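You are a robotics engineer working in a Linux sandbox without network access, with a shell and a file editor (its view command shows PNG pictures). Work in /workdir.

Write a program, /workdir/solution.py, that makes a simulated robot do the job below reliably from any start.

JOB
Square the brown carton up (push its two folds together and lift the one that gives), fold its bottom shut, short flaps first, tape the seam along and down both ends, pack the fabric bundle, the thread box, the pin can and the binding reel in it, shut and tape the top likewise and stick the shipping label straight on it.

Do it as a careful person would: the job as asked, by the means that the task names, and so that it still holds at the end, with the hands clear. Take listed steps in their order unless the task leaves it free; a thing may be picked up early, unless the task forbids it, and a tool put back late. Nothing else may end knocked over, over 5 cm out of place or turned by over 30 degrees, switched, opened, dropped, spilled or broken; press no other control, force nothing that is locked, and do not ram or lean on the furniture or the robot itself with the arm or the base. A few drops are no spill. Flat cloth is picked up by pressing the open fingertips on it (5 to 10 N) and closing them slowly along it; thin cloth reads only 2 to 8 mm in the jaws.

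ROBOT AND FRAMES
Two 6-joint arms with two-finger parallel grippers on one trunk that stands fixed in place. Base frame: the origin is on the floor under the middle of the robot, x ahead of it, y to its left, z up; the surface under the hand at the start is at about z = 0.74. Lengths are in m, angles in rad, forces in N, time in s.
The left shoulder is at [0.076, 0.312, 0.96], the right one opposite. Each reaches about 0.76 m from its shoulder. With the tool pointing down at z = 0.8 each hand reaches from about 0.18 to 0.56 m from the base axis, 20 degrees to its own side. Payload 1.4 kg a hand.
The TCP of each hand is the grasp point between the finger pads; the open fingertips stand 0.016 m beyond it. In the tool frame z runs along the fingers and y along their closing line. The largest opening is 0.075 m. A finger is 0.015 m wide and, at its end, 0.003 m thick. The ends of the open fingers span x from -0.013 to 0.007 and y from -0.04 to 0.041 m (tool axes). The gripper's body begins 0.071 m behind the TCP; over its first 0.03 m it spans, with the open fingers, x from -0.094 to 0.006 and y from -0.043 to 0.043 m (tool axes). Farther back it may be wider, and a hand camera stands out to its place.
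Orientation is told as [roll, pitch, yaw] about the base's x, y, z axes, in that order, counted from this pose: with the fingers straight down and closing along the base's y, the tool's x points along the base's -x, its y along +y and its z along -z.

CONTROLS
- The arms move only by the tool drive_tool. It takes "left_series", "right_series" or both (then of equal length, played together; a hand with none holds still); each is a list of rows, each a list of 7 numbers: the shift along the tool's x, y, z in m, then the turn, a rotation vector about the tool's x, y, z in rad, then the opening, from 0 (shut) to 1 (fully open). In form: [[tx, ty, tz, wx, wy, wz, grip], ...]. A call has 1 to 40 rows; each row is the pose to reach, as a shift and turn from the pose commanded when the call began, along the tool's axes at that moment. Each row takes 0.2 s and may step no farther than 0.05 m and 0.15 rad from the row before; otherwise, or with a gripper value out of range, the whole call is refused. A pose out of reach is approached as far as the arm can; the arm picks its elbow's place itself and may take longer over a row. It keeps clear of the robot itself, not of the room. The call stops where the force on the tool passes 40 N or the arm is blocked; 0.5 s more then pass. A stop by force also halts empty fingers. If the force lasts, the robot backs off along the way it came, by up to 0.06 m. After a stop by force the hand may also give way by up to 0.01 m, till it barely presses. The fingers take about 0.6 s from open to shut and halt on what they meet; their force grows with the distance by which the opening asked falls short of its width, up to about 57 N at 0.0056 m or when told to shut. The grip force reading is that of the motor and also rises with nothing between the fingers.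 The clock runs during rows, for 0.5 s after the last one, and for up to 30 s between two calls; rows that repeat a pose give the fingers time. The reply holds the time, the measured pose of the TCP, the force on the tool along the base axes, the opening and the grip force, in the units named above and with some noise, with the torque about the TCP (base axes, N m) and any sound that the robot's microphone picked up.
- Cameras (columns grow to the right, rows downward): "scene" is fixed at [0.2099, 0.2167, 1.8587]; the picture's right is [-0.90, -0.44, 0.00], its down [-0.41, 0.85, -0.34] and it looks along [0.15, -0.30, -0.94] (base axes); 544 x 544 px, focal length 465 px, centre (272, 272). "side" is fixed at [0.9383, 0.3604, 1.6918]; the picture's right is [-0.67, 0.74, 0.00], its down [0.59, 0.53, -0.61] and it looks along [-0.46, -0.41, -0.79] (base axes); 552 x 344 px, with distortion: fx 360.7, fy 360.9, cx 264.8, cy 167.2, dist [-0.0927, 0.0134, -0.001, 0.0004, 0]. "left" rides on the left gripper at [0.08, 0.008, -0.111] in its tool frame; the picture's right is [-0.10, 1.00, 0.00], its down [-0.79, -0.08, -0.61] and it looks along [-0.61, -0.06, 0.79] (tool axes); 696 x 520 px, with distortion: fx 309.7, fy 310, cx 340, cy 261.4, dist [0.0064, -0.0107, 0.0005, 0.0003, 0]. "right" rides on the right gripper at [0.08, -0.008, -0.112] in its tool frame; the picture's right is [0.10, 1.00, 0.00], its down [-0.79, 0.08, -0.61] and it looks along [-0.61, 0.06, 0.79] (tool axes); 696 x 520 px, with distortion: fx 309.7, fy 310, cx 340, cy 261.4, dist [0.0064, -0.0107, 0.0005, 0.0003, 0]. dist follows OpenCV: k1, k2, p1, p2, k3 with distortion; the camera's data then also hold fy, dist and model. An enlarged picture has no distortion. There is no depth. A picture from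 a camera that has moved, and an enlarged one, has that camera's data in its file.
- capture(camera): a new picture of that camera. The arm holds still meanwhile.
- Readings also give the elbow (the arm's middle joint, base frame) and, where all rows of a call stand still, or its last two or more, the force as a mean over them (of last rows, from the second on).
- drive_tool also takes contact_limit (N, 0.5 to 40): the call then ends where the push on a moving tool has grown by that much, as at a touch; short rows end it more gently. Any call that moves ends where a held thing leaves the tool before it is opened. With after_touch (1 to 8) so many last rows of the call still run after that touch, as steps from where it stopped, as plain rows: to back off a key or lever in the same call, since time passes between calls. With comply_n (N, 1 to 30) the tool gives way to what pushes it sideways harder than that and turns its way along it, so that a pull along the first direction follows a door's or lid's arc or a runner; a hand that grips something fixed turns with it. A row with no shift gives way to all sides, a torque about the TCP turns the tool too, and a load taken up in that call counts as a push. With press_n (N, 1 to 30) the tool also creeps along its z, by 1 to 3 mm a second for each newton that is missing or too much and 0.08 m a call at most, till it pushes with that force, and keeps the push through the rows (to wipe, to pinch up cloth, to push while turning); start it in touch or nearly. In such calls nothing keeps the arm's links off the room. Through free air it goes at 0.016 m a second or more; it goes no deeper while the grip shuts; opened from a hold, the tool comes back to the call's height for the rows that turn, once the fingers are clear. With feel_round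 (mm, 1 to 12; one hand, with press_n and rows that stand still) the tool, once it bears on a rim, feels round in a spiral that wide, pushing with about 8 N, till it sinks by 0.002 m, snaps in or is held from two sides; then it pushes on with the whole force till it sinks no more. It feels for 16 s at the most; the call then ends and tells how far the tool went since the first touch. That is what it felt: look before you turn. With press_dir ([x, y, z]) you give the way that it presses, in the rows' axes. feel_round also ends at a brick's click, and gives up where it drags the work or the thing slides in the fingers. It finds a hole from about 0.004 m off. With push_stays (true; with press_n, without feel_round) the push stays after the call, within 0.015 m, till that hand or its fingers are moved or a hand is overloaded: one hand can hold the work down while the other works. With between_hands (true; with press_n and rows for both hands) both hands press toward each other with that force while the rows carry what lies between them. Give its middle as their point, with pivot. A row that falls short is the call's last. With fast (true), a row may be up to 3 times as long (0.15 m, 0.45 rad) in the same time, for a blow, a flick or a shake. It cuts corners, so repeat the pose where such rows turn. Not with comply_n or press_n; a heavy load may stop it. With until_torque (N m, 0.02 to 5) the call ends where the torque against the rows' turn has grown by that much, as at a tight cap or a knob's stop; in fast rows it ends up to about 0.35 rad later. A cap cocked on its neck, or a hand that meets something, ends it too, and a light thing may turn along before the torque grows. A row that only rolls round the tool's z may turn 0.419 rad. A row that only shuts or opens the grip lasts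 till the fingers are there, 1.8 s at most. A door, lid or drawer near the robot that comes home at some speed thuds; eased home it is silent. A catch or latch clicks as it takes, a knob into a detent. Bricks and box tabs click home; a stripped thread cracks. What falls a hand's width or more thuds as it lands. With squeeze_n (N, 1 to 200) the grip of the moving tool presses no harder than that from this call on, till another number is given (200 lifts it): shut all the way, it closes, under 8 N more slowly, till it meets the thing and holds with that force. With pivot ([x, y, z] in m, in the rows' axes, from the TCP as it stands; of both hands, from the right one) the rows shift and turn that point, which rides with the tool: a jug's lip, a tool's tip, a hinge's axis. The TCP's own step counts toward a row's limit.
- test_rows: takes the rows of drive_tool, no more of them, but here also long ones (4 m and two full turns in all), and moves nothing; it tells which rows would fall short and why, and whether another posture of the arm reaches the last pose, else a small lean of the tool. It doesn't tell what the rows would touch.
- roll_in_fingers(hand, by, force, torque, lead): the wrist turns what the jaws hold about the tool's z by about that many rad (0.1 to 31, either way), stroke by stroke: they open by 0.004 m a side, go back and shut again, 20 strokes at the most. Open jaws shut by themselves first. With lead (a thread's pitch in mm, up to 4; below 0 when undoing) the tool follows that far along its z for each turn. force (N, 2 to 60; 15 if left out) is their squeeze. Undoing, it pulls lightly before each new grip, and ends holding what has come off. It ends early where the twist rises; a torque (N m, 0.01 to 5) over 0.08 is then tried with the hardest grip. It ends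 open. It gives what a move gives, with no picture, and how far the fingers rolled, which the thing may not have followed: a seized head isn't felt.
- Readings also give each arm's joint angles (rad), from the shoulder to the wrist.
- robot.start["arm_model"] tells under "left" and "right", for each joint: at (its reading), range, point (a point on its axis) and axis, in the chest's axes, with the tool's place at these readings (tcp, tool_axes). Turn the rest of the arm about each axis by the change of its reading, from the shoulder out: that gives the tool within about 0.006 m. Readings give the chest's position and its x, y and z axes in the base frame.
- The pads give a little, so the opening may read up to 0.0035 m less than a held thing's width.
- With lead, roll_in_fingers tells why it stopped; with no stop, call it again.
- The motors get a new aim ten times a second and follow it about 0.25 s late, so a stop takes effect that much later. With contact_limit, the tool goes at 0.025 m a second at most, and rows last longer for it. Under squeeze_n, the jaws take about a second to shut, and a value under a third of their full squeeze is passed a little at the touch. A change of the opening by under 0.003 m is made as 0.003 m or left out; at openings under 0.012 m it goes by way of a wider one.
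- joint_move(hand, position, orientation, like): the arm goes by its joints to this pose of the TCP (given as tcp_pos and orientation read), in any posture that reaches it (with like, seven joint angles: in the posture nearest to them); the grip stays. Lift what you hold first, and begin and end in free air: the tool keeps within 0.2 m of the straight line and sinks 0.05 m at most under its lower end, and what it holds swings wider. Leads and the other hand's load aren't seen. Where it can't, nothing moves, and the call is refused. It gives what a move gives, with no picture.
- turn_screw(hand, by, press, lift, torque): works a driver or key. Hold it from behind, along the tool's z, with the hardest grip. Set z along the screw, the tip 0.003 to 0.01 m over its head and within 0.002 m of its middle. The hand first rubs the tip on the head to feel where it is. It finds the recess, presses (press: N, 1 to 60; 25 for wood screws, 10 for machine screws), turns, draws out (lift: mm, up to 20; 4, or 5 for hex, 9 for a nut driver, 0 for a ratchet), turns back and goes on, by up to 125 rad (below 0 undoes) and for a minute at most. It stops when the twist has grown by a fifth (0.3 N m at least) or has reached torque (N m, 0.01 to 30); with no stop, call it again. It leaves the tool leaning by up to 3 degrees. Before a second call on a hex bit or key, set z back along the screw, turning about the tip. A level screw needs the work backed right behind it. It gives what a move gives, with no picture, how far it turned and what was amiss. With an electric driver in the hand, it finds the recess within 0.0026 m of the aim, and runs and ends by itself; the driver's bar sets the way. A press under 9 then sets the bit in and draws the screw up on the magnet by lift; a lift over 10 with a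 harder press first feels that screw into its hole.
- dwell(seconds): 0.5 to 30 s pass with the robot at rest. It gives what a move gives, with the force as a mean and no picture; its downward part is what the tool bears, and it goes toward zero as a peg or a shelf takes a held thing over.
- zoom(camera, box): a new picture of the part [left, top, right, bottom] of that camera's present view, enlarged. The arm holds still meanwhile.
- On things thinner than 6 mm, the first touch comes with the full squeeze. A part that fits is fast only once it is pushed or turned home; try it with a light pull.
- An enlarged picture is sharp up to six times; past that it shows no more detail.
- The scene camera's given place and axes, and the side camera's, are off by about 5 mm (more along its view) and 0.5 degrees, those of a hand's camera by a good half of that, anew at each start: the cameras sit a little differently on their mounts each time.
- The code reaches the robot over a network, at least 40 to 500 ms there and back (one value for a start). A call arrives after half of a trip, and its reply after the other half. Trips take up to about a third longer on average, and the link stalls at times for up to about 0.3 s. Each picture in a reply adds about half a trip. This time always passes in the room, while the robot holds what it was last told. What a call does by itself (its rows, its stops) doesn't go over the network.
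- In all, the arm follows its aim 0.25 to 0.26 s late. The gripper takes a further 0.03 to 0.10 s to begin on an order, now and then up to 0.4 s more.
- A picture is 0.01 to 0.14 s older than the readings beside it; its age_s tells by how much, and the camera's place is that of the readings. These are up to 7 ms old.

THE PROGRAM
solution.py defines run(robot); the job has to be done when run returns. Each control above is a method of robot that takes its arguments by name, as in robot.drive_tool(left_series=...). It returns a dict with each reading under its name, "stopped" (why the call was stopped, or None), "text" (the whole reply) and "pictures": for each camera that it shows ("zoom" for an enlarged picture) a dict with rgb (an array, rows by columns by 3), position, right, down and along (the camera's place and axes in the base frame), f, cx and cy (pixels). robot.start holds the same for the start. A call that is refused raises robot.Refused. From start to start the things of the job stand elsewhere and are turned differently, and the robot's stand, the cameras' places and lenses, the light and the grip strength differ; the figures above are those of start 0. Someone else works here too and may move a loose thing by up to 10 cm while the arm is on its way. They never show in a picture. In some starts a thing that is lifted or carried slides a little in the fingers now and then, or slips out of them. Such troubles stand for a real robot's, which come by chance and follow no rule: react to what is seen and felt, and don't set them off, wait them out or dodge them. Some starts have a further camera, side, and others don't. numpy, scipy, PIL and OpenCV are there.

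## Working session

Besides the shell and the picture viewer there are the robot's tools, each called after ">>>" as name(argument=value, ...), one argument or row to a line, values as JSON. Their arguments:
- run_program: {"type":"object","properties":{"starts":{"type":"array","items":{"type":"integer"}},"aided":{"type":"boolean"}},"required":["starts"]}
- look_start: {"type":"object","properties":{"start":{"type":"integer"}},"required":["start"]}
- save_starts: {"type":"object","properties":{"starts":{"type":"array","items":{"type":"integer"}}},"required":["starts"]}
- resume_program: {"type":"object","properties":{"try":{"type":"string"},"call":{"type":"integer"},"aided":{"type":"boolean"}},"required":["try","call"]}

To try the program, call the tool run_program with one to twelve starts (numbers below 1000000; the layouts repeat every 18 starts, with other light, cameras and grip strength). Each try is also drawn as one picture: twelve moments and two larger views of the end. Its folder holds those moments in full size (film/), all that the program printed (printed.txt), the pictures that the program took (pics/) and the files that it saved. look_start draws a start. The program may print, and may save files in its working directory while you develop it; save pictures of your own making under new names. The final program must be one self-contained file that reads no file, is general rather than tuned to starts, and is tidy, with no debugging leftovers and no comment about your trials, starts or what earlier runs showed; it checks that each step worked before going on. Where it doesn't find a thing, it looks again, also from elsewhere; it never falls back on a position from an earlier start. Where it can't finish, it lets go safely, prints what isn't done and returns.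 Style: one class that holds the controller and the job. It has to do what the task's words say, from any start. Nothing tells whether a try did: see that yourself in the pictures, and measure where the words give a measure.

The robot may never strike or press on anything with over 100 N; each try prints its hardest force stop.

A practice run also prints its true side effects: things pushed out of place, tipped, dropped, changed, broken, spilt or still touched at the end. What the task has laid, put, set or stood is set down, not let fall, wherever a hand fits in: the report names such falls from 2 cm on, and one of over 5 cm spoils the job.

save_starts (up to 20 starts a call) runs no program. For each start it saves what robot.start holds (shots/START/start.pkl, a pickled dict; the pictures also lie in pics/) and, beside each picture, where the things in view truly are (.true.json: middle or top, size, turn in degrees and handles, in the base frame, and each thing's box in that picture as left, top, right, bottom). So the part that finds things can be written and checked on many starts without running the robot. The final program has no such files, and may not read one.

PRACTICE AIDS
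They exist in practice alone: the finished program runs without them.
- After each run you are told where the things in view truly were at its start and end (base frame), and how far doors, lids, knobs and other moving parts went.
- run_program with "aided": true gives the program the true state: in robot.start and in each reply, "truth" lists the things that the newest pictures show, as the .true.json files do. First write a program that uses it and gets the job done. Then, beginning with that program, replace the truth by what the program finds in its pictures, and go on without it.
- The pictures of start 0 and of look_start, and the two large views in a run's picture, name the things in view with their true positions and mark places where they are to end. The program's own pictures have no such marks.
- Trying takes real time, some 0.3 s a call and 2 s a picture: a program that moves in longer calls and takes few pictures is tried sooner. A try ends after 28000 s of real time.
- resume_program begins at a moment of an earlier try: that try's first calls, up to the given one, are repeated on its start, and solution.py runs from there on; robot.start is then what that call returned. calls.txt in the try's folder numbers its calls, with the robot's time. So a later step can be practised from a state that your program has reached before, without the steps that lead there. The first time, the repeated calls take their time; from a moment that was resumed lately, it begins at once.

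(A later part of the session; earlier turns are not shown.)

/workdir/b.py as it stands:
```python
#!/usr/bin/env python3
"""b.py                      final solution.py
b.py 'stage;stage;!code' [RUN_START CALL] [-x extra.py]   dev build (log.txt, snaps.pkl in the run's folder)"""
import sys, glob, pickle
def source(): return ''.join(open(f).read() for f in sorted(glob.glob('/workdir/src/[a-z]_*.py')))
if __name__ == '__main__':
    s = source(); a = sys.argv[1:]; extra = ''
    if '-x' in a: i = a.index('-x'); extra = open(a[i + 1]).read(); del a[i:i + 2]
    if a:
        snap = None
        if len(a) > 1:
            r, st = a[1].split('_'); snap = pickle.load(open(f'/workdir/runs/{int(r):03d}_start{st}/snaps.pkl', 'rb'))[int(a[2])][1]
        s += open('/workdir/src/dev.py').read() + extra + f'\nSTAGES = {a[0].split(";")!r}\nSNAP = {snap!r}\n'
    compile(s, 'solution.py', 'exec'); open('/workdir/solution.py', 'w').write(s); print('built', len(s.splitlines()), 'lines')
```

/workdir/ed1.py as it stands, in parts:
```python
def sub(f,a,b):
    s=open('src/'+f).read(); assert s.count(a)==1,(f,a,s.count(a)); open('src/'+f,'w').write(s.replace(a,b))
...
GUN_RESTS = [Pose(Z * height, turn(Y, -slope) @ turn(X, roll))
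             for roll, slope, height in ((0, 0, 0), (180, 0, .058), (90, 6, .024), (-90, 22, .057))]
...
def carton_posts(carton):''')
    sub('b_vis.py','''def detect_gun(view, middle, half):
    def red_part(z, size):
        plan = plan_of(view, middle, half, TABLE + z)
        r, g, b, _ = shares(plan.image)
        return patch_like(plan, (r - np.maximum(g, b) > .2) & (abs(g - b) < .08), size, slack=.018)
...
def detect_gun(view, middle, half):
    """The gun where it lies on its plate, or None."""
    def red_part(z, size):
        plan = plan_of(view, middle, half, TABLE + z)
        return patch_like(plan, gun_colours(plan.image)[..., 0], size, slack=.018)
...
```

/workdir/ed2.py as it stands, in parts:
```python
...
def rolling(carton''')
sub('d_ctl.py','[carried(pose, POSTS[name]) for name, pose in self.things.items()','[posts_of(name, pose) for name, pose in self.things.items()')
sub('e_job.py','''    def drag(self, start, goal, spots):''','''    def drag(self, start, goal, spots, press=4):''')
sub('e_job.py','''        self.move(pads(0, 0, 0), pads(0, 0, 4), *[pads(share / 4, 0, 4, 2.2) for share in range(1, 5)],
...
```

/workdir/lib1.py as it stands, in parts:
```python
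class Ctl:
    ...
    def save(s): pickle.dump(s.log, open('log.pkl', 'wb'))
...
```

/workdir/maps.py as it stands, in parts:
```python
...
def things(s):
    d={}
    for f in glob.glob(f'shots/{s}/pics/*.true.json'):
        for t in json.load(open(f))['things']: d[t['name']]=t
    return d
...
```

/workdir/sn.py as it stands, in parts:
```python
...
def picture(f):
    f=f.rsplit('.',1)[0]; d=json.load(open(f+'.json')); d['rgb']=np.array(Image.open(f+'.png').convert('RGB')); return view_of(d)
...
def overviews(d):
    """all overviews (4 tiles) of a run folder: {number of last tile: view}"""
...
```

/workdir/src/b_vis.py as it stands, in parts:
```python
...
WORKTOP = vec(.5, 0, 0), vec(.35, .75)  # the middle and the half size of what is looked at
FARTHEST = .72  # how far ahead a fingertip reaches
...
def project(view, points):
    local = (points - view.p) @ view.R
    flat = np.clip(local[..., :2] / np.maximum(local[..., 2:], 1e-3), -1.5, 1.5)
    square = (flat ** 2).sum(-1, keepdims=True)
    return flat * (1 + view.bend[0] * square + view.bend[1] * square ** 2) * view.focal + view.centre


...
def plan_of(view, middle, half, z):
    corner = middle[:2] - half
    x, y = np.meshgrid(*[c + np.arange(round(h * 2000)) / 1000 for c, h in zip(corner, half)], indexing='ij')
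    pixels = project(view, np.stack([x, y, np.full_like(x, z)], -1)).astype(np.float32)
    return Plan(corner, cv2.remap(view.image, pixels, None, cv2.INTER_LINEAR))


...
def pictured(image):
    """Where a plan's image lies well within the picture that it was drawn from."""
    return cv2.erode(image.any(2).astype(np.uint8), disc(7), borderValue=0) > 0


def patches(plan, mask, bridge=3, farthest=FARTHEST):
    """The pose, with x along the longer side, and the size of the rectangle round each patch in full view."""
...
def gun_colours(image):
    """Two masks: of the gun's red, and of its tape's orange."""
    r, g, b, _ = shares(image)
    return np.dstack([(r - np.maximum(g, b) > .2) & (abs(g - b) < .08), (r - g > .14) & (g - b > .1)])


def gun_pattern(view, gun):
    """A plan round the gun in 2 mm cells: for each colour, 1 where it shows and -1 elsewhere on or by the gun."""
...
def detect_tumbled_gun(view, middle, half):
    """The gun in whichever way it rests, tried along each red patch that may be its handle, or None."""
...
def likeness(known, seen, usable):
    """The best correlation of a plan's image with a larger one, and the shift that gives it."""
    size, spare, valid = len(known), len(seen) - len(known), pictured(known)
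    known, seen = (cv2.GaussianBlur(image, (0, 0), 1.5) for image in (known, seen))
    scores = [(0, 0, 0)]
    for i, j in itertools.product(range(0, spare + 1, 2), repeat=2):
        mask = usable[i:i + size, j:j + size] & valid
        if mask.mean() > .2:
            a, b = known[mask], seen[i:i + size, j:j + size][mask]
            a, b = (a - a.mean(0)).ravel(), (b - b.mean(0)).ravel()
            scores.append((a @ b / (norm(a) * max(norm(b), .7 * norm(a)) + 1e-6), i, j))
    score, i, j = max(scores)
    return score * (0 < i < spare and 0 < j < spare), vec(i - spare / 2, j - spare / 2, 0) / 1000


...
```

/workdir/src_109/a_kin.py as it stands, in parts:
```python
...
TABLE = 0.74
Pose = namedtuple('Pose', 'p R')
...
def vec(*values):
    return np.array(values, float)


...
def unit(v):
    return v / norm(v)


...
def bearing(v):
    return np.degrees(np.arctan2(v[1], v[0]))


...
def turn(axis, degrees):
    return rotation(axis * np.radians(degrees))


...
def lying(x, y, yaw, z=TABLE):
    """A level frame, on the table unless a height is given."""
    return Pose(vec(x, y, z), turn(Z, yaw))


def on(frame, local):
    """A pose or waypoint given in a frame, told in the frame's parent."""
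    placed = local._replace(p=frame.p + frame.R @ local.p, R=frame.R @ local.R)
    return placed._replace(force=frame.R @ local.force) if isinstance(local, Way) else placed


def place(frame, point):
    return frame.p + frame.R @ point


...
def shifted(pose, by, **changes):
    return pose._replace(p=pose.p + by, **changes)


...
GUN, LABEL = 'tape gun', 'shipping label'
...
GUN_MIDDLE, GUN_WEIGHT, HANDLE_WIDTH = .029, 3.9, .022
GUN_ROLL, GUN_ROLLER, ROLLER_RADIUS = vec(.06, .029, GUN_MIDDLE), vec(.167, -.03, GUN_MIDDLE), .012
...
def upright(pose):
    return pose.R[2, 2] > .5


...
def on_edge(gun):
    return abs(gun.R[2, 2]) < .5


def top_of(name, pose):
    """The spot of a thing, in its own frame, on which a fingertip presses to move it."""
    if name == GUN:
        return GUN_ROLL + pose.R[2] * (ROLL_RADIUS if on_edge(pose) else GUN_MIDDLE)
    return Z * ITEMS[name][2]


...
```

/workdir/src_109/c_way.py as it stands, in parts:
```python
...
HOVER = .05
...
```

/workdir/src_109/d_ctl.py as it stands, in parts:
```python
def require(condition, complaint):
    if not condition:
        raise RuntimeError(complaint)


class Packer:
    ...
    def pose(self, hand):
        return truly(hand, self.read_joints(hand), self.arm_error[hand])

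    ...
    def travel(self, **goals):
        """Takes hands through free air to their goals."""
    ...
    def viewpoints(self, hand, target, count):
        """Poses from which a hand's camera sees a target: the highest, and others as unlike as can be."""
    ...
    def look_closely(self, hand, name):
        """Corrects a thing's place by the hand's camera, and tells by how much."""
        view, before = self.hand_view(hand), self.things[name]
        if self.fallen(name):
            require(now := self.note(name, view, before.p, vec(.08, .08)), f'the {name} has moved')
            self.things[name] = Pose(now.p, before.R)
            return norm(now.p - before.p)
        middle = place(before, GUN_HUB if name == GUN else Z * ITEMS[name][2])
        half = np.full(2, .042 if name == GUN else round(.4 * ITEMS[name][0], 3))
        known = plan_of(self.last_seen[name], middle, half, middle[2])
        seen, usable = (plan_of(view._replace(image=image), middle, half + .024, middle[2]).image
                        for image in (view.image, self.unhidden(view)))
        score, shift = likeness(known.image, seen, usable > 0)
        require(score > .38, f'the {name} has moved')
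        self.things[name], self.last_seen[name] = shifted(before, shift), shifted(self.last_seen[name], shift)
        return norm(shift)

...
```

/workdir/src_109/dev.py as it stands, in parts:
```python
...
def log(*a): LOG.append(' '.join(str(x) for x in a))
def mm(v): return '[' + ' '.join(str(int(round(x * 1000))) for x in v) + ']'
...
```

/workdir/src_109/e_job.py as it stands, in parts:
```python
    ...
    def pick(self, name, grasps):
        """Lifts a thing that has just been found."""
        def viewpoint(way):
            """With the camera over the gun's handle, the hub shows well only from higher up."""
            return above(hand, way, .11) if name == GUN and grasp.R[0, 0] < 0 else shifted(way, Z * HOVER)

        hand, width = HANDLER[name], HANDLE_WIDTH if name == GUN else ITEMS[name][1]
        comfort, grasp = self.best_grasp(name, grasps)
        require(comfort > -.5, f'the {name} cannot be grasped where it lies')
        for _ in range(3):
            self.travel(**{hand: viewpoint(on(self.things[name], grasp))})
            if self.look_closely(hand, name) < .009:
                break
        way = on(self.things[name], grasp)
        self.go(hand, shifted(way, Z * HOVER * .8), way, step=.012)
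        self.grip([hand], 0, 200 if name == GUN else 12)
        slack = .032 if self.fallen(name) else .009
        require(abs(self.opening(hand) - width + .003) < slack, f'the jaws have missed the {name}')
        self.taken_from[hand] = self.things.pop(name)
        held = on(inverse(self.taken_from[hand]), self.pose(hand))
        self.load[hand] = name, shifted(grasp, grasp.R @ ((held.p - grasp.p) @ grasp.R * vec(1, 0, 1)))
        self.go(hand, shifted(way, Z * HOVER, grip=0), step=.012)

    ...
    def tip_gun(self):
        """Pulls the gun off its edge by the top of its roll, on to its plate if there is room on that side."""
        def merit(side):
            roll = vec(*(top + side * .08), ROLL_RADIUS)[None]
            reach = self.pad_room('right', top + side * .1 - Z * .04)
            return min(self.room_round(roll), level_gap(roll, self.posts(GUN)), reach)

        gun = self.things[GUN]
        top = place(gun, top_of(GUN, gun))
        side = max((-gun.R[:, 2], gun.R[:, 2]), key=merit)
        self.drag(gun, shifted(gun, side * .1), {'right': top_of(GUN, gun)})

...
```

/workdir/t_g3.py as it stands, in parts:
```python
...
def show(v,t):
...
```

```bash
cd /workdir && export OMP_NUM_THREADS=1 && python3 - <<'E'
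from ed1 import sub
sub('b_vis.py','''    """The best correlation of a plan's image with a larger one, and the shift that gives it."""
    size, spare, valid = len(known), len(seen) - len(known), pictured(known)
    known, seen = (cv2.GaussianBlur(image, (0, 0), 1.5) for image in (known, seen))
''','''    """The best correlation of a plan's image with a larger one, glare aside, and the shift that gives it."""
    def evened(image, mask):
        glow, weight = (cv2.GaussianBlur(np.float32(part * mask), (0, 0), 5) for part in (image.mean(2), 1))
        return cv2.GaussianBlur(image - (glow / (weight + 1e-6))[..., None], (0, 0), 1.5)

    size, spare, valid = len(known), len(seen) - len(known), pictured(known)
    known, seen = evened(known, valid), evened(seen, usable)
''')
sub('d_ctl.py','''        """Corrects a thing's place by the hand's camera, and tells by how much."""''',
'''        """Corrects a thing's place by the hand's camera, and tells by how much, or None if it does not show."""''')
sub('d_ctl.py','''        require(score > .38, f'the {name} has moved')
''','''        if score < .5:
            return None
''')
sub('e_job.py','''            if self.look_closely(hand, name) < .009:
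                break
        way = on(self.things[name], grasp)
''','''            shift = self.look_closely(hand, name)
            if shift is None or shift < .009:
                break
        if shift is None and (others := self.viewpoints(hand, self.things[name].p, 1)):
            self.travel(**{hand: others[0]})
            if (shift := self.look_closely(hand, name)) is not None:
                self.travel(**{hand: shifted(on(self.things[name], grasp), Z * HOVER)})
        require(shift is not None, f'the {name} is not seen where it was')
        way = on(self.things[name], grasp)
''')
E
cat > t_309.py <<'E'
from sn import *
d='runs/109_start309'; O=overviews(d); k=max(O); v=O[k]()
whole=plan_of(v,*WORKTOP,TABLE+GUN_MIDDLE)
for h,s in patches(whole,gun_colours(whole.image)[...,0],farthest=FARTHEST+.13):
    if s[0]>.03: print(mm(h.p),np.round(s,3))
    if not .06<s[0]<.24: continue
    plan=plan_of(v,h.p,vec(.36,.36),TABLE+GUN_MIDDLE); colours=np.float32(gun_colours(plan.image))[::2,::2]; F=[]
    for (i,rest),end,yaw in itertools.product(enumerate(GUN_RESTS),(0,180),range(-24,25,3)):
        gun=on(on(h,lying(0,0,end+yaw,0)),shifted(rest,X*.06)); pattern=gun_pattern(v,gun)*np.float32([3,1])
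        _,score,_,cell=cv2.minMaxLoc(cv2.matchTemplate(colours,pattern,cv2.TM_CCORR))
        F.append((score/pattern[pattern>0].sum(),i,end+yaw,mm(plan.corner+(vec(*cell[::-1])+120)/500),cell,pattern))
    F.sort(key=lambda f:-f[0]); print([f[:4] for f in F[:4]])
    c=F[0][4]; p=F[0][5]; cut=lambda a:a[c[1]:c[1]+241,c[0]:c[0]+241]
    rgb=lambda m:np.dstack([m[...,0]+m[...,1],m[...,1]*.6,0*m[...,0]])
    im=np.hstack([cut(plan.image[::2,::2])*.8,rgb(cut(colours)),rgb(np.float32(p>0))+.15*(p.min(2)<0)[...,None]])
    Image.fromarray(np.clip(im*255,0,255).astype(np.uint8)).resize((1446,482)).save('v/m.png')
E
python3 t_309.py; grep -n "drive_tool" runs/109_start309/calls.txt | awk '$2>925 && $2<990' | tr '\n' ' '
```

```text
[655 -465 740] [0.107 0.035]
[(np.float32(0.4941313), 2, -9, '[659 -395]'), (np.float32(0.45347986), 2, -12, '[659 -397]'), (np.float32(0.44737375), 1, 12, '[651 -403]'), (np.float32(0.44162068), 2, -6, '[659 -391]')]
[714 -356 740] [0.065 0.023]
[(np.float32(0.4834408), 2, -9, '[658 -398]'), (np.float32(0.46617943), 2, -12, '[660 -398]'), (np.float32(0.46085075), 2, -6, '[658 -394]'), (np.float32(0.45848727), 1, 12, '[652 -404]')]
436:436 925.2 s drive_tool 437:437 926.9 s drive_tool 438:438 932.6 s drive_tool 439:439 936.7 s drive_tool 440:440 942.2 s drive_tool 441:441 949.0 s drive_tool 442:442 950.0 s drive_tool 443:443 951.5 s drive_tool 444:444 954.0 s drive_tool 458:458 970.3 s drive_tool 459:459 974.8 s drive_tool 460:460 976.3 s drive_tool 461:461 982.2 s drive_tool 463:463 988.8 s drive_tool 
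```

View /workdir/v/m.png

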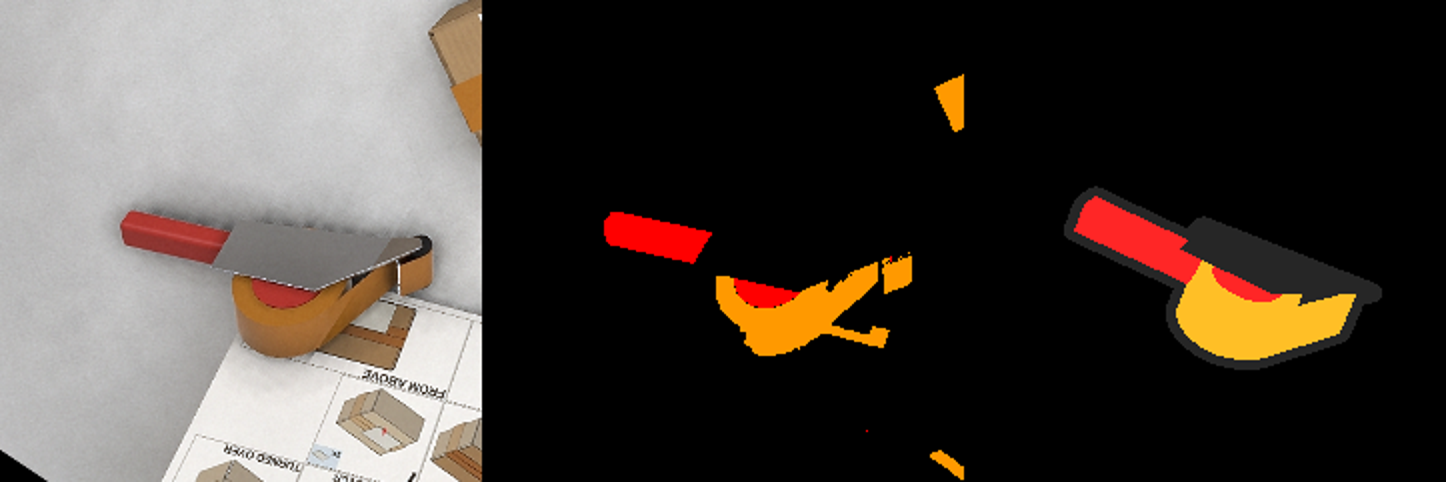

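```bash
cd /workdir && export OMP_NUM_THREADS=1 && cat t_g5.py | head -30; cat > t_309b.py <<'E'
from sn import *
d=glob.glob('runs/10[01]_start270')[0]; O=overviews(d); v=O[max(O)]()
g=detect_tumbled_gun(v,*WORKTOP); print(mm(g.p),g.R.round(2))
def face(v,g,z):
    x,y=np.meshgrid(np.arange(-.14,.21,.0005),np.arange(.1,-.07,-.0005))
    pts=g.p+np.stack([x,y,np.full_like(x,z)],-1)@g.R.T
    im=np.clip(cv2.remap(v.image,project(v,pts).astype(np.float32),None,cv2.INTER_LINEAR)*200,0,255).astype(np.uint8)
    for X_ in np.arange(-.1,.21,.05): im[::4,int(round((X_+.14)*2000))-1]=(0,0,255)
    for Y_ in (-.05,0,.05): im[int(round((.1-Y_)*2000)),::4]=(0,0,255)
    cv2.polylines(im,[np.int32([((a+.14)*2000,(.1-b)*2000) for a,b in [(-.012, -.017), (-.012, .038), (.088, .038), (.171, -.035)]])],True,(0,255,0))
    return im
O=overviews('runs/109_start309'); v2=O[max(O)]()
h=[h for h,s in patches(w:=plan_of(v2,*WORKTOP,TABLE+GUN_MIDDLE),gun_colours(w.image)[...,0],farthest=.85) if s[0]>.1][0]
g2=on(on(h,lying(0,0,3,0)),shifted(GUN_RESTS[2],X*.075))
Image.fromarray(np.vstack([np.hstack([face(v,g,0),face(v,g,.015)]),np.hstack([face(v2,g2,0),face(v2,g2,.015)])])).save('v/m.png')
E
python3 t_309b.py
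```

```text
from sn import *
for x in (.36,.41,.455,.5):
  for y in (-.1,-.05,0,.05):
    print(x,y,[f"{min(margin('left',w,backed(w,.06)),.99):5.2f}" for yaw in (25,35,45,51,60,70,80) for w in [long_pinch(standing(x,y,yaw),NEAR,47)]])  File "/workdir/t_309b.py", line 13
    h=[h for h,s in patches(w:=plan_of(v2,*WORKTOP,TABLE+GUN_MIDDLE),gun_colours(w.image)[...,0],farthest=.85) if s[0]>.1][0]
                            ^^^^^^^^^^^^^^^^^^^^^^^^^^^^^^^^^^^^^^^^
SyntaxError: assignment expression cannot be used in a comprehension iterable expression
```

View /workdir/v/m.png

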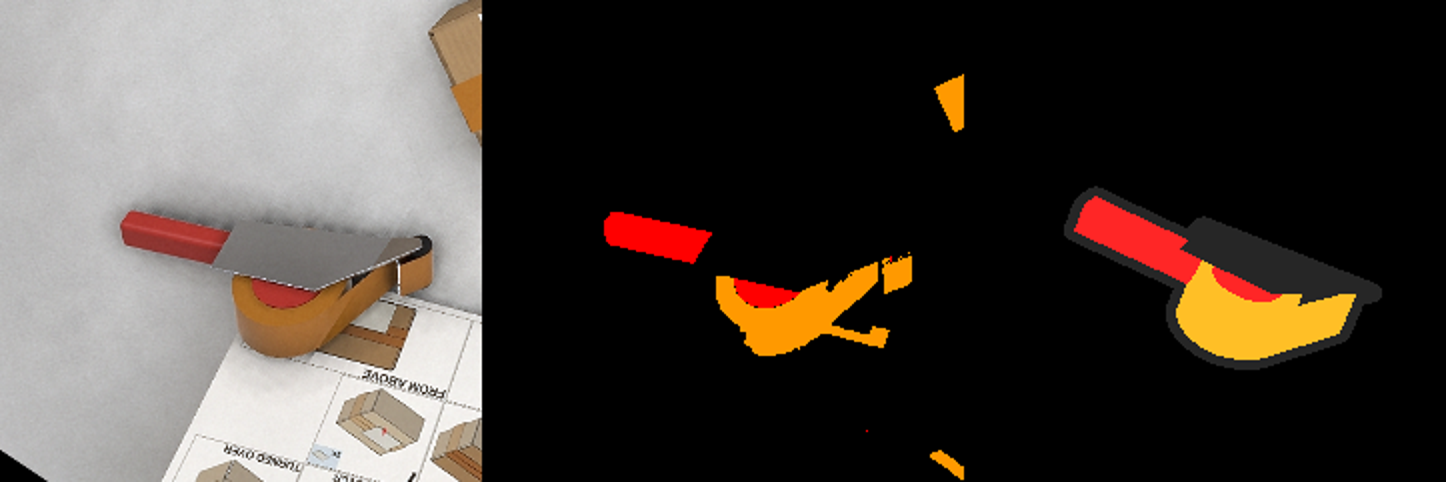

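```bash
cd /workdir && export OMP_NUM_THREADS=1 && sed -i 's/^h=\[h for h,s in patches(w:=plan_of(v2,\*WORKTOP,TABLE+GUN_MIDDLE),/w=plan_of(v2,*WORKTOP,TABLE+GUN_MIDDLE); h=[h for h,s in patches(w,/' t_309b.py && python3 t_309b.py
```

```text
[696 -343 798] [[-0.96  0.28  0.  ]
 [ 0.28  0.96  0.  ]
 [ 0.    0.   -1.  ]]
```

View /workdir/v/m.png

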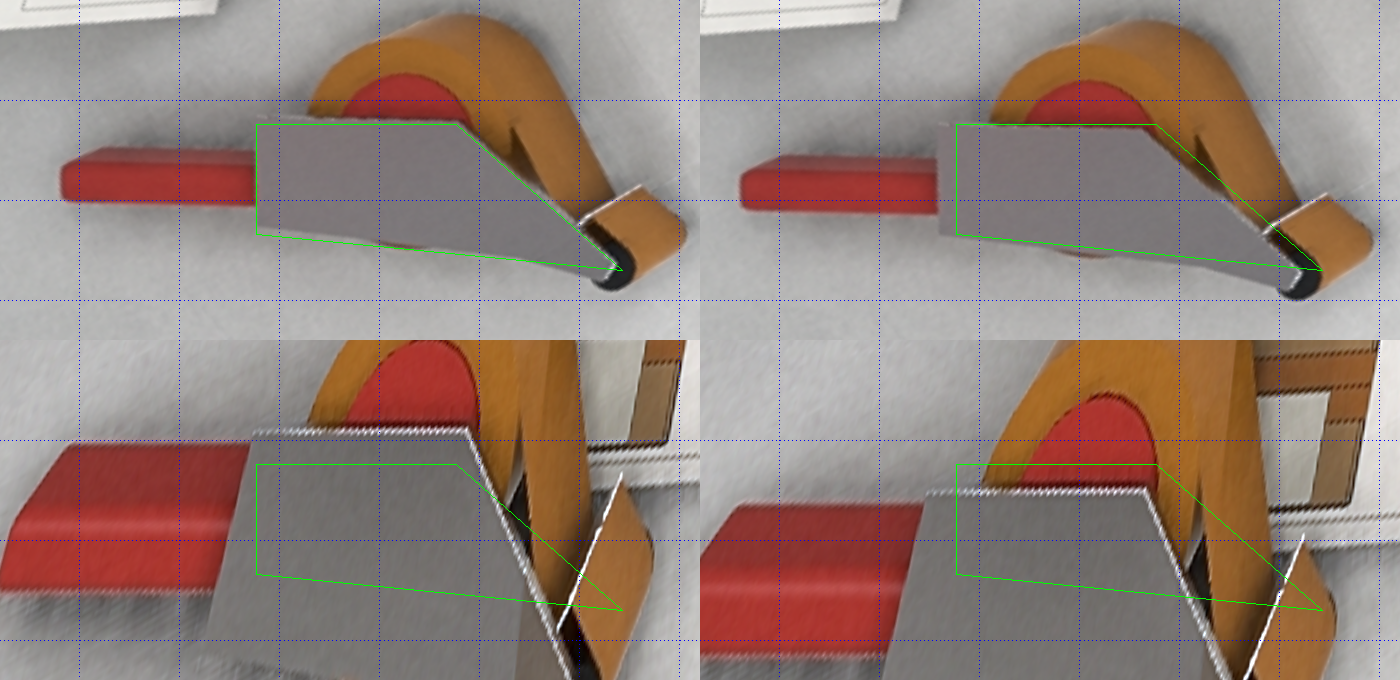

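```bash
cd /workdir && export OMP_NUM_THREADS=1 && cat > t_309c.py <<'E'
from sn import *
import sn
O=overviews('runs/109_start309'); v=O[max(O)]()
w=plan_of(v,*WORKTOP,TABLE+GUN_MIDDLE); h=[h for h,s in patches(w,gun_colours(w.image)[...,0],farthest=.85) if s[0]>.1][0]
plan=plan_of(v,h.p,vec(.36,.36),TABLE+GUN_MIDDLE); colours=np.float32(gun_colours(plan.image))[::2,::2]
for roll in (90,100,110,115,120,130,140,150):
  F=[]
  for slope,yaw in itertools.product((0,6,12),range(-12,13,3)):
    rest=Pose(Z*.035,turn(Y,-slope)@turn(X,roll))
    gun=on(on(h,lying(0,0,yaw,0)),shifted(rest,X*.06)); pattern=gun_pattern(v,gun)*np.float32([3,1])
    _,score,_,cell=cv2.minMaxLoc(cv2.matchTemplate(colours,pattern,cv2.TM_CCORR))
    F.append((round(float(score/pattern[pattern>0].sum()),2),slope,yaw,mm(plan.corner+(vec(*cell[::-1])+120)/500)))
  print(roll,max(F))
E
python3 t_309c.py; ls runs/109_start309/pics/000_*; python3 mont.py v/m.png 3 440 runs/109_start309/pics/67[468]_right.png runs/109_start309/pics/68[024]_right.png; sed -n 250,262p src/a_kin.py
```

```text
90 (0.49, 6, -9, '[655 -391]')
100 (0.58, 6, -6, '[653 -389]')
110 (0.69, 0, -3, '[651 -393]')
115 (0.76, 6, 0, '[651 -391]')
120 (0.79, 6, 3, '[651 -391]')
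130 (0.77, 6, 6, '[651 -393]')
140 (0.7, 0, 6, '[651 -397]')
150 (0.57, 6, 12, '[653 -401]')
runs/109_start309/pics/000_left.json
runs/109_start309/pics/000_left.png
runs/109_start309/pics/000_right.json
runs/109_start309/pics/000_right.png
runs/109_start309/pics/000_scene.json
runs/109_start309/pics/000_scene.png
runs/109_start309/pics/000_side.json
runs/109_start309/pics/000_side.png
         'pin can': vec(.052, .052, .026), 'binding reel': vec(.055, .055, .034)}
DRUMS = ('pin can', 'binding reel')
LABEL_THIRD, LABEL_WIDTH, LABEL_HEIGHT, LABEL_DROOP = .038, .076, .075, (0, 20, 25)
# The gun's frame lies on the table under the handle's front end, with x toward the roller.
GUN_MIDDLE, GUN_WEIGHT, HANDLE_WIDTH = .029, 3.9, .022
GUN_ROLL, GUN_ROLLER, ROLLER_RADIUS = vec(.06, .029, GUN_MIDDLE), vec(.167, -.03, GUN_MIDDLE), .012
GUN_HUB, HUB_RADIUS, ROLL_RADIUS = vec(.06, .0267, .051), .036, .054
GUN_NOSE, HANDLE_END = vec(.179, 0, 0), vec(-.09, 0, GUN_MIDDLE)
# How the gun can come to rest: on its plate, on its hub, or on either edge.
GUN_RESTS = [Pose(Z * height, turn(Y, -slope) @ turn(X, roll))
             for roll, slope, height in ((0, 0, 0), (180, 0, .058), (90, 6, .024), (-90, 22, .057))]

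# Upright cylinders that cover each thing; the label's cover its feeder.
```

View /workdir/v/m.png

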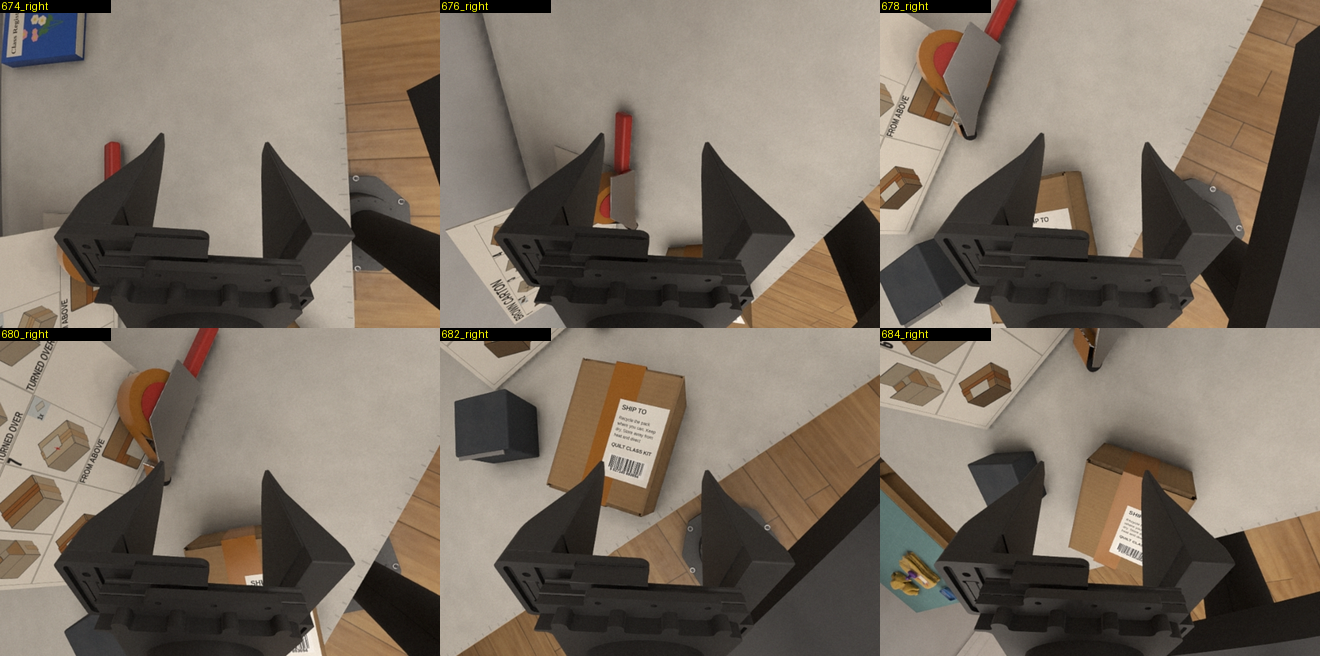

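```bash
cd /workdir && export OMP_NUM_THREADS=1 && python3 - <<'E'
from ed1 import sub
sub('a_kin.py','''# How the gun can come to rest: on its plate, on its hub, or on either edge.
GUN_RESTS = [Pose(Z * height, turn(Y, -slope) @ turn(X, roll))
             for roll, slope, height in ((0, 0, 0), (180, 0, .058), (90, 6, .024), (-90, 22, .057))]
''','''# How the gun can come to rest: on its plate, on its hub, or on either edge, free or leaning on something.
GUN_RESTS = [Pose(Z * height, turn(Y, -slope) @ turn(X, roll)) for roll, slope, height in (
    (0, 0, 0), (180, 0, .058), (90, 6, .024), (60, 6, .015), (120, 6, .04), (-90, 22, .057), (-60, 22, .045),
    (-120, 22, .07))]
''')
sub('a_kin.py','return abs(gun.R[2, 2]) < .5','return abs(gun.R[2, 2]) < .6')
sub('a_kin.py','return pose.R[2, 2] > .5','return pose.R[2, 2] > .6')
sub('e_job.py','''        top = place(gun, top_of(GUN, gun))
        side = max((-gun.R[:, 2], gun.R[:, 2]), key=merit)
''','''        top, hubward = place(gun, top_of(GUN, gun)), unit(gun.R[:, 2] * vec(1, 1, 0))
        side = max((-hubward, hubward), key=merit)
''')
E
cat > t_rest.py <<'E'
from sn import *
import re, os, final_109 as old
kind=lambda g: g and (round(float(np.degrees(np.arctan2(g.R[2,1],g.R[2,2])))),round(float(bearing(g.R[:,0]))),mm(place(g,GUN_ROLL)))
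for d in sorted(glob.glob('runs/10[2-8]_*')):
    L=open(d+'/log.txt').read().splitlines()
    if not any(' CAL ' in l for l in L): continue
    calls=[int(l.split()[0]) for l in open(d+'/calls.txt') if 'zoom' in l or 'capture' in l]
    fs=[f for f in sorted(glob.glob(d+'/pics/*.png')) if '/000_' not in f]; F=dict(zip(calls,fs)); seen=set()
    for l in L:
        m=re.match(r'(\d+)   SEEN tape gun \[(-?\d+) (-?\d+)\] y(-?\d+)(.*)',l)
        if not m or m[5] in seen or m[5].endswith(' t0'): continue
        seen.add(m[5]); v=picture(F[int(m[1])]); p=vec(int(m[2])/1000,int(m[3])/1000,0)
        if detect_gun(v,p,vec(.2,.2)): continue
        print(d[5:],m[1],m[5],kind(old.detect_tumbled_gun(v,p,vec(.3,.3))),kind(detect_tumbled_gun(v,p,vec(.3,.3))))
E
python3 t_rest.py; grep -n "upright(" src/*.py | cut -c1-140
```

```text
102_start216 7  None None None
102_start265 7  None None None
102_start266 7  None None None
102_start268 7  None None None
102_start269 7  None None None
102_start270 7  None None None
102_start274 7  None None None
106_start265 7  None None None
106_start265 284  true [718 -9 789] y-96.0 t90 None None
106_start265 361  true [597 61 789] y-115.0 t90 None None
106_start265 370  true [600 47 789] y-122.0 t90 (-90, -124, '[574 27 793]') (-90, -124, '[574 27 793]')
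106_start266 7  None None None
106_start266 251  true [651 -236 767] y-104.0 t176 None None
106_start266 258  true [672 -347 767] y-19.0 t176 (180, -20, '[716 -378 769]') (180, -20, '[716 -378 769]')
106_start266 310  true [765 -188 767] y-104.0 t176 None None
106_start266 323  true [594 -202 767] y-106.0 t176 (180, -104, '[588 -243 769]') (180, -104, '[588 -243 769]')
106_start266 329  true [557 -226 769] y-114.0 t179 (180, -113, '[547 -262 769]') (180, -113, '[547 -262 769]')
106_start266 335  true [525 -270 767] y-118.0 t176 (180, -117, '[514 -304 769]') (180, -117, '[514 -304 769]')
106_start266 394  true [679 -289 767] y-74.0 t176 None None
106_start266 401  true [585 -293 767] y-75.0 t176 (180, -74, '[597 -338 769]') (180, -74, '[597 -338 769]')
106_start266 407  true [562 -280 768] y-87.0 t174 (180, -86, '[569 -323 769]') (180, -86, '[569 -323 769]')
106_start266 420  true [569 -279 767] y-90.0 t176 None None
106_start274 7  None None None
106_start274 219  true [805 -352 767] y-149.0 t175 None None
108_start216 7  None None None
108_start216 248  true [721 -210 767] y-88.0 t176 None None
108_start216 260  true [527 -432 767] y-114.0 t176 (180, -112, '[495 -441 769]') (180, -112, '[495 -441 769]')
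108_start216 313  true [318 -448 788] y-49.0 t18 None None
108_start266 7  None None None
108_start266 275  true [682 -150 789] y-142.0 t90 None None
108_start266 284  true [703 -185 789] y-118.0 t90 (-90, -120, '[696 -227 793]') (-90, -120, '[696 -227 793]')
108_start268 7  None None None
108_start268 217  true [668 -344 767] y-117.0 t176 None None
108_start268 230  true [476 -479 768] y-126.0 t174 (180, -126, '[447 -503 769]') (180, -126, '[447 -503 769]')
108_start268 277  true [733 -344 767] y-87.0 t176 None None
108_start268 289  true [478 -498 767] y-80.0 t176 (180, -81, '[472 -538 769]') (180, -81, '[472 -538 769]')
108_start269 7  None None None
108_start269 219  true [620 -374 767] y162.0 t176 None None
108_start269 231  true [510 -295 769] y173.0 t180 (180, 174, '[481 -279 769]') (180, 174, '[481 -279 769]')
108_start269 280  true [652 -197 767] y-82.0 t176 None None
108_start269 288  true [527 -256 767] y-90.0 t176 (180, -89, '[520 -289 769]') (180, -89, '[520 -289 769]')
108_start274 7  None None None
108_start274 198  true [728 -43 789] y-136.0 t90 None None
108_start274 212  true [700 -50 795] y-104.0 t90 (-90, -106, '[699 -66 793]') (-90, -106, '[699 -66 793]')
108_start274 220  true [702 -42 789] y-104.0 t90 (-90, -105, '[701 -68 793]') (-90, -105, '[701 -68 793]')
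108_start274 281  true [421 -314 779] y48.0 t171 None None
108_start274 295  true [422 -314 779] y48.0 t171 None None
108_start274 302  true [392 -399 779] y26.0 t171 (180, 29, '[432 -388 769]') (180, 29, '[432 -388 769]')
108_start274 315  true [393 -400 779] y27.0 t171 None None
108_start274 334  true [363 -368 767] y5.0 t174 None None
src/a_kin.py:301:def upright(pose):
src/a_kin.py:358:    if upright(pose):
src/e_job.py:186:            if upright(gun) and self.best_grasp(GUN, moving_grasps(GUN))[0] > -.5:
src/e_job.py:353:        if not upright(self.carton):
src/e_job.py:566:            return upright(self.find_carton(standing(*middle[:2], yaw, down=SHUT)))
src/e_job.py:567:        return upright(self.find_carton(on_its_side(middle[0] + FLAP / 2, middle[1], yaw, 90, SHUT)))
src/e_job.py:648:        return upright(off) and norm(off.p) < .025 and off.R[0, 0] > cos(12)
```

```bash
cd /workdir && export OMP_NUM_THREADS=1 && python3 b.py "!job(self,stop='open_carton');!STOP.__setitem__(0,None);!job(self,'put_gun_back')"; sed -n '440,520p' runs/109_start309/calls.txt | awk '{printf "%s:%s ",$1,substr($4,1,2)}'
```

```text
built 2322 lines
440:dr 441:dr 442:dr 443:dr 444:dr 445:jo 446:jo 447:zo 448:zo 449:zo 450:zo 451:zo 452:zo 453:zo 454:zo 455:zo 456:zo 457:zo 458:dr 459:dr 460:dr 461:dr 462:zo 463:dr 464:dr 465:dr 466:dr 467:zo 468:zo 469:dr 470:ca 471:dr 472:dr 473:dr 474:dr 475:zo 476:dr 477:dr 478:dr 479:dr 480:dr 481:dr 482:dr 483:dr 484:zo 485:zo 486:zo 487:zo 488:dr 489:dr 490:dr 491:dr 492:dr 493:zo 494:zo 495:zo 496:zo 497:zo 498:zo 499:zo 500:zo 501:zo 502:zo 503:zo 504:zo 505:zo 506:zo 507:zo 508:zo 509:dr 510:ca 511:dr 512:ca 513:dr 514:ca 515:dr 516:ca 517:dr 518:ca 519:dr 520:ca 
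```

>>> run_program(
  starts=[308,309,310],
  aided=true,
)

```text
start 308: the program ran to its end; ended at 200 s after 119 calls; force stops 0; side effects: none; picture: runs/112_start308/film.png
truly, at the start (base frame, m): brown carton middle [0.49, 0.083, 0.742], turned -75.0 degrees; fabric bundle middle [0.476, 0.303, 0.756], turned 105.0 degrees; brown carton inside top [0.454, 0.073, 0.821], turned -75.0 degrees; thread box middle [0.567, 0.275, 0.755], turned -106.0 degrees; pin can middle [0.44, -0.234, 0.753], turned -104.0 degrees; binding reel middle [0.41, -0.359, 0.757], turned -60.0 degrees; shipping label middle [0.651, 0.254, 0.815], turned -96.0 degrees; brown carton back bottom flap middle [0.451, -0.09, 0.751], turned to 0.0 degrees (shut 90.0, open 0.0); brown carton front bottom flap middle [0.41, 0.061, 0.742], turned to 0.0 degrees (shut 90.0, open 0.0); brown carton left bottom flap middle [0.408, 0.084, 0.748], turned to 0.0 degrees (shut 90.0, open 0.0); brown carton back wall middle [0.532, -0.068, 0.751], turned to 178.0 degrees (shut 90.0, open 0.0); brown carton left wall middle [0.484, 0.105, 0.748], turned to 2.0 degrees (shut 90.0, open 0.0); brown carton back top flap middle [0.612, -0.046, 0.751], turned to 0.0 degrees (shut 90.0, open 0.0); brown carton front top flap middle [0.571, 0.105, 0.742], turned to 0.0 degrees (shut 90.0, open 0.0); brown carton left top flap middle [0.561, 0.126, 0.748], turned to 0.0 degrees (shut 90.0, open 0.0); red tape gun middle [0.658, -0.269, 0.769], turned 12.0 degrees
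truly, at the end (base frame, m): brown carton middle [0.49, 0.083, 0.742], turned -75.0 degrees; fabric bundle middle [0.488, 0.378, 0.756], turned 89.0 degrees; brown carton inside top [0.454, 0.073, 0.821], turned -75.0 degrees; thread box middle [0.567, 0.275, 0.755], turned -106.0 degrees; pin can middle [0.577, -0.404, 0.753], turned 46.0 degrees; binding reel middle [0.41, -0.359, 0.757], turned -60.0 degrees; shipping label middle [0.651, 0.254, 0.815], turned -96.0 degrees
truly, parts that move: brown carton back bottom flap turns from 90 (shut) to 0 (open) degrees: 0 at the start, 0 to 0 on the way, 0 at the end; brown carton front bottom flap turns from 90 (shut) to 0 (open) degrees: 0 at the start, 0 to 0 on the way, 0 at the end; brown carton left bottom flap turns from 90 (shut) to 0 (open) degrees: 0 at the start, 0 to 0 on the way, 0 at the end; brown carton back wall turns from 90 (shut) to 0 (open) degrees: 178 at the start, 178 to 178 on the way, 178 at the end; brown carton left wall turns from 90 (shut) to 0 (open) degrees: 2 at the start, 2 to 2 on the way, 2 at the end; brown carton back top flap turns from 90 (shut) to 0 (open) degrees: 0 at the start, 0 to 0 on the way, 0 at the end; brown carton front top flap turns from 90 (shut) to 0 (open) degrees: 0 at the start, 0 to 0 on the way, 0 at the end; brown carton left top flap turns from 90 (shut) to 0 (open) degrees: 0 at the start, 0 to 0 on the way, 0 at the end

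start 309: the program ran to its end; ended at 235 s after 140 calls; force stops 0; side effects: none; picture: runs/112_start309/film.png
truly, at the start (base frame, m): brown carton middle [0.545, -0.106, 0.742], turned -126.0 degrees; fabric bundle middle [0.432, 0.191, 0.756], turned -159.0 degrees; brown carton inside top [0.514, -0.084, 0.821], turned -126.0 degrees; thread box middle [0.42, 0.054, 0.755], turned -120.0 degrees; pin can middle [0.344, -0.315, 0.753], turned -68.0 degrees; binding reel middle [0.292, -0.455, 0.757], turned 132.0 degrees; shipping label middle [0.659, 0.099, 0.815], turned -133.0 degrees; brown carton back bottom flap middle [0.386, -0.183, 0.751], turned to 0.0 degrees (shut 90.0, open 0.0); brown carton back wall middle [0.453, -0.232, 0.751], turned to 178.0 degrees (shut 90.0, open 0.0); brown carton front bottom flap middle [0.477, -0.057, 0.742], turned to 0.0 degrees (shut 90.0, open 0.0); brown carton back top flap middle [0.52, -0.281, 0.751], turned to 0.0 degrees (shut 90.0, open 0.0); brown carton left bottom flap middle [0.494, -0.04, 0.748], turned to 0.0 degrees (shut 90.0, open 0.0); brown carton left wall middle [0.558, -0.087, 0.748], turned to 2.0 degrees (shut 90.0, open 0.0); brown carton front top flap middle [0.612, -0.155, 0.742], turned to 0.0 degrees (shut 90.0, open 0.0); brown carton left top flap middle [0.623, -0.133, 0.748], turned to 0.0 degrees (shut 90.0, open 0.0)
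truly, at the end (base frame, m): fabric bundle middle [0.55, 0.216, 0.756], turned -90.0 degrees; brown carton inside top [0.514, -0.084, 0.821], turned -126.0 degrees; thread box middle [0.473, 0.296, 0.755], turned -120.0 degrees; pin can middle [0.274, -0.368, 0.753], turned -71.0 degrees; binding reel middle [0.292, -0.455, 0.757], turned 132.0 degrees; shipping label middle [0.659, 0.099, 0.815], turned -133.0 degrees; red tape gun middle [0.503, -0.513, 0.769], turned 3.0 degrees
truly, parts that move: brown carton back bottom flap turns from 90 (shut) to 0 (open) degrees: 0 at the start, 0 to 0 on the way, 0 at the end; brown carton back wall turns from 90 (shut) to 0 (open) degrees: 178 at the start, 178 to 178 on the way, 178 at the end; brown carton front bottom flap turns from 90 (shut) to 0 (open) degrees: 0 at the start, 0 to 0 on the way, 0 at the end; brown carton back top flap turns from 90 (shut) to 0 (open) degrees: 0 at the start, 0 to 0 on the way, 0 at the end; brown carton left bottom flap turns from 90 (shut) to 0 (open) degrees: 0 at the start, 0 to 0 on the way, 0 at the end; brown carton left wall turns from 90 (shut) to 0 (open) degrees: 2 at the start, 2 to 2 on the way, 2 at the end; brown carton front top flap turns from 90 (shut) to 0 (open) degrees: 0 at the start, 0 to 0 on the way, 0 at the end; brown carton left top flap turns from 90 (shut) to 0 (open) degrees: 0 at the start, 0 to 0 on the way, 0 at the end
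make_room 86 the pin can is not seen where it was
Trying again, as the pin can is not seen where it was.
make_room 101 a thing has slipped out of the jaws
Trying again, as a thing has slipped out of the jaws.

start 310: the program ran to its end; ended at 138 s after 92 calls; force stops 0; side effects: none; picture: runs/112_start310/film.png
truly, at the start (base frame, m): brown carton middle [0.449, 0.078, 0.742], turned -89.0 degrees; fabric bundle middle [0.431, 0.345, 0.756], turned -139.0 degrees; brown carton inside top [0.411, 0.078, 0.821], turned -89.0 degrees; thread box middle [0.568, 0.265, 0.755], turned -95.0 degrees; pin can middle [0.378, -0.235, 0.753], turned -85.0 degrees; binding reel middle [0.378, -0.338, 0.757], turned -12.0 degrees; shipping label middle [0.672, 0.247, 0.815], turned -115.0 degrees; brown carton back bottom flap middle [0.368, -0.079, 0.751], turned to 0.0 degrees (shut 90.0, open 0.0); brown carton back wall middle [0.451, -0.077, 0.751], turned to 178.0 degrees (shut 90.0, open 0.0); brown carton front bottom flap middle [0.366, 0.077, 0.742], turned to 0.0 degrees (shut 90.0, open 0.0); brown carton left bottom flap middle [0.369, 0.101, 0.748], turned to 0.0 degrees (shut 90.0, open 0.0); brown carton back top flap middle [0.534, -0.076, 0.751], turned to 0.0 degrees (shut 90.0, open 0.0); brown carton left wall middle [0.449, 0.102, 0.748], turned to 2.0 degrees (shut 90.0, open 0.0); brown carton front top flap middle [0.532, 0.08, 0.742], turned to 0.0 degrees (shut 90.0, open 0.0); brown carton left top flap middle [0.528, 0.103, 0.748], turned to 0.0 degrees (shut 90.0, open 0.0); red tape gun middle [0.599, -0.28, 0.769], turned 1.0 degrees
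truly, at the end (base frame, m): brown carton middle [0.449, 0.078, 0.742], turned -89.0 degrees; fabric bundle middle [0.431, 0.345, 0.756], turned -139.0 degrees; brown carton inside top [0.411, 0.078, 0.821], turned -89.0 degrees; thread box middle [0.568, 0.265, 0.755], turned -95.0 degrees; pin can middle [0.378, -0.235, 0.753], turned -85.0 degrees; binding reel middle [0.378, -0.338, 0.757], turned -12.0 degrees; shipping label middle [0.672, 0.247, 0.815], turned -115.0 degrees
truly, parts that move: brown carton back bottom flap turns from 90 (shut) to 0 (open) degrees: 0 at the start, 0 to 0 on the way, 0 at the end; brown carton back wall turns from 90 (shut) to 0 (open) degrees: 178 at the start, 178 to 178 on the way, 178 at the end; brown carton front bottom flap turns from 90 (shut) to 0 (open) degrees: 0 at the start, 0 to 0 on the way, 0 at the end; brown carton left bottom flap turns from 90 (shut) to 0 (open) degrees: 0 at the start, 0 to 0 on the way, 0 at the end; brown carton back top flap turns from 90 (shut) to 0 (open) degrees: 0 at the start, 0 to 0 on the way, 0 at the end; brown carton left wall turns from 90 (shut) to 0 (open) degrees: 2 at the start, 2 to 2 on the way, 2 at the end; brown carton front top flap turns from 90 (shut) to 0 (open) degrees: 0 at the start, 0 to 0 on the way, 0 at the end; brown carton left top flap turns from 90 (shut) to 0 (open) degrees: 0 at the start, 0 to 0 on the way, 0 at the end
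```

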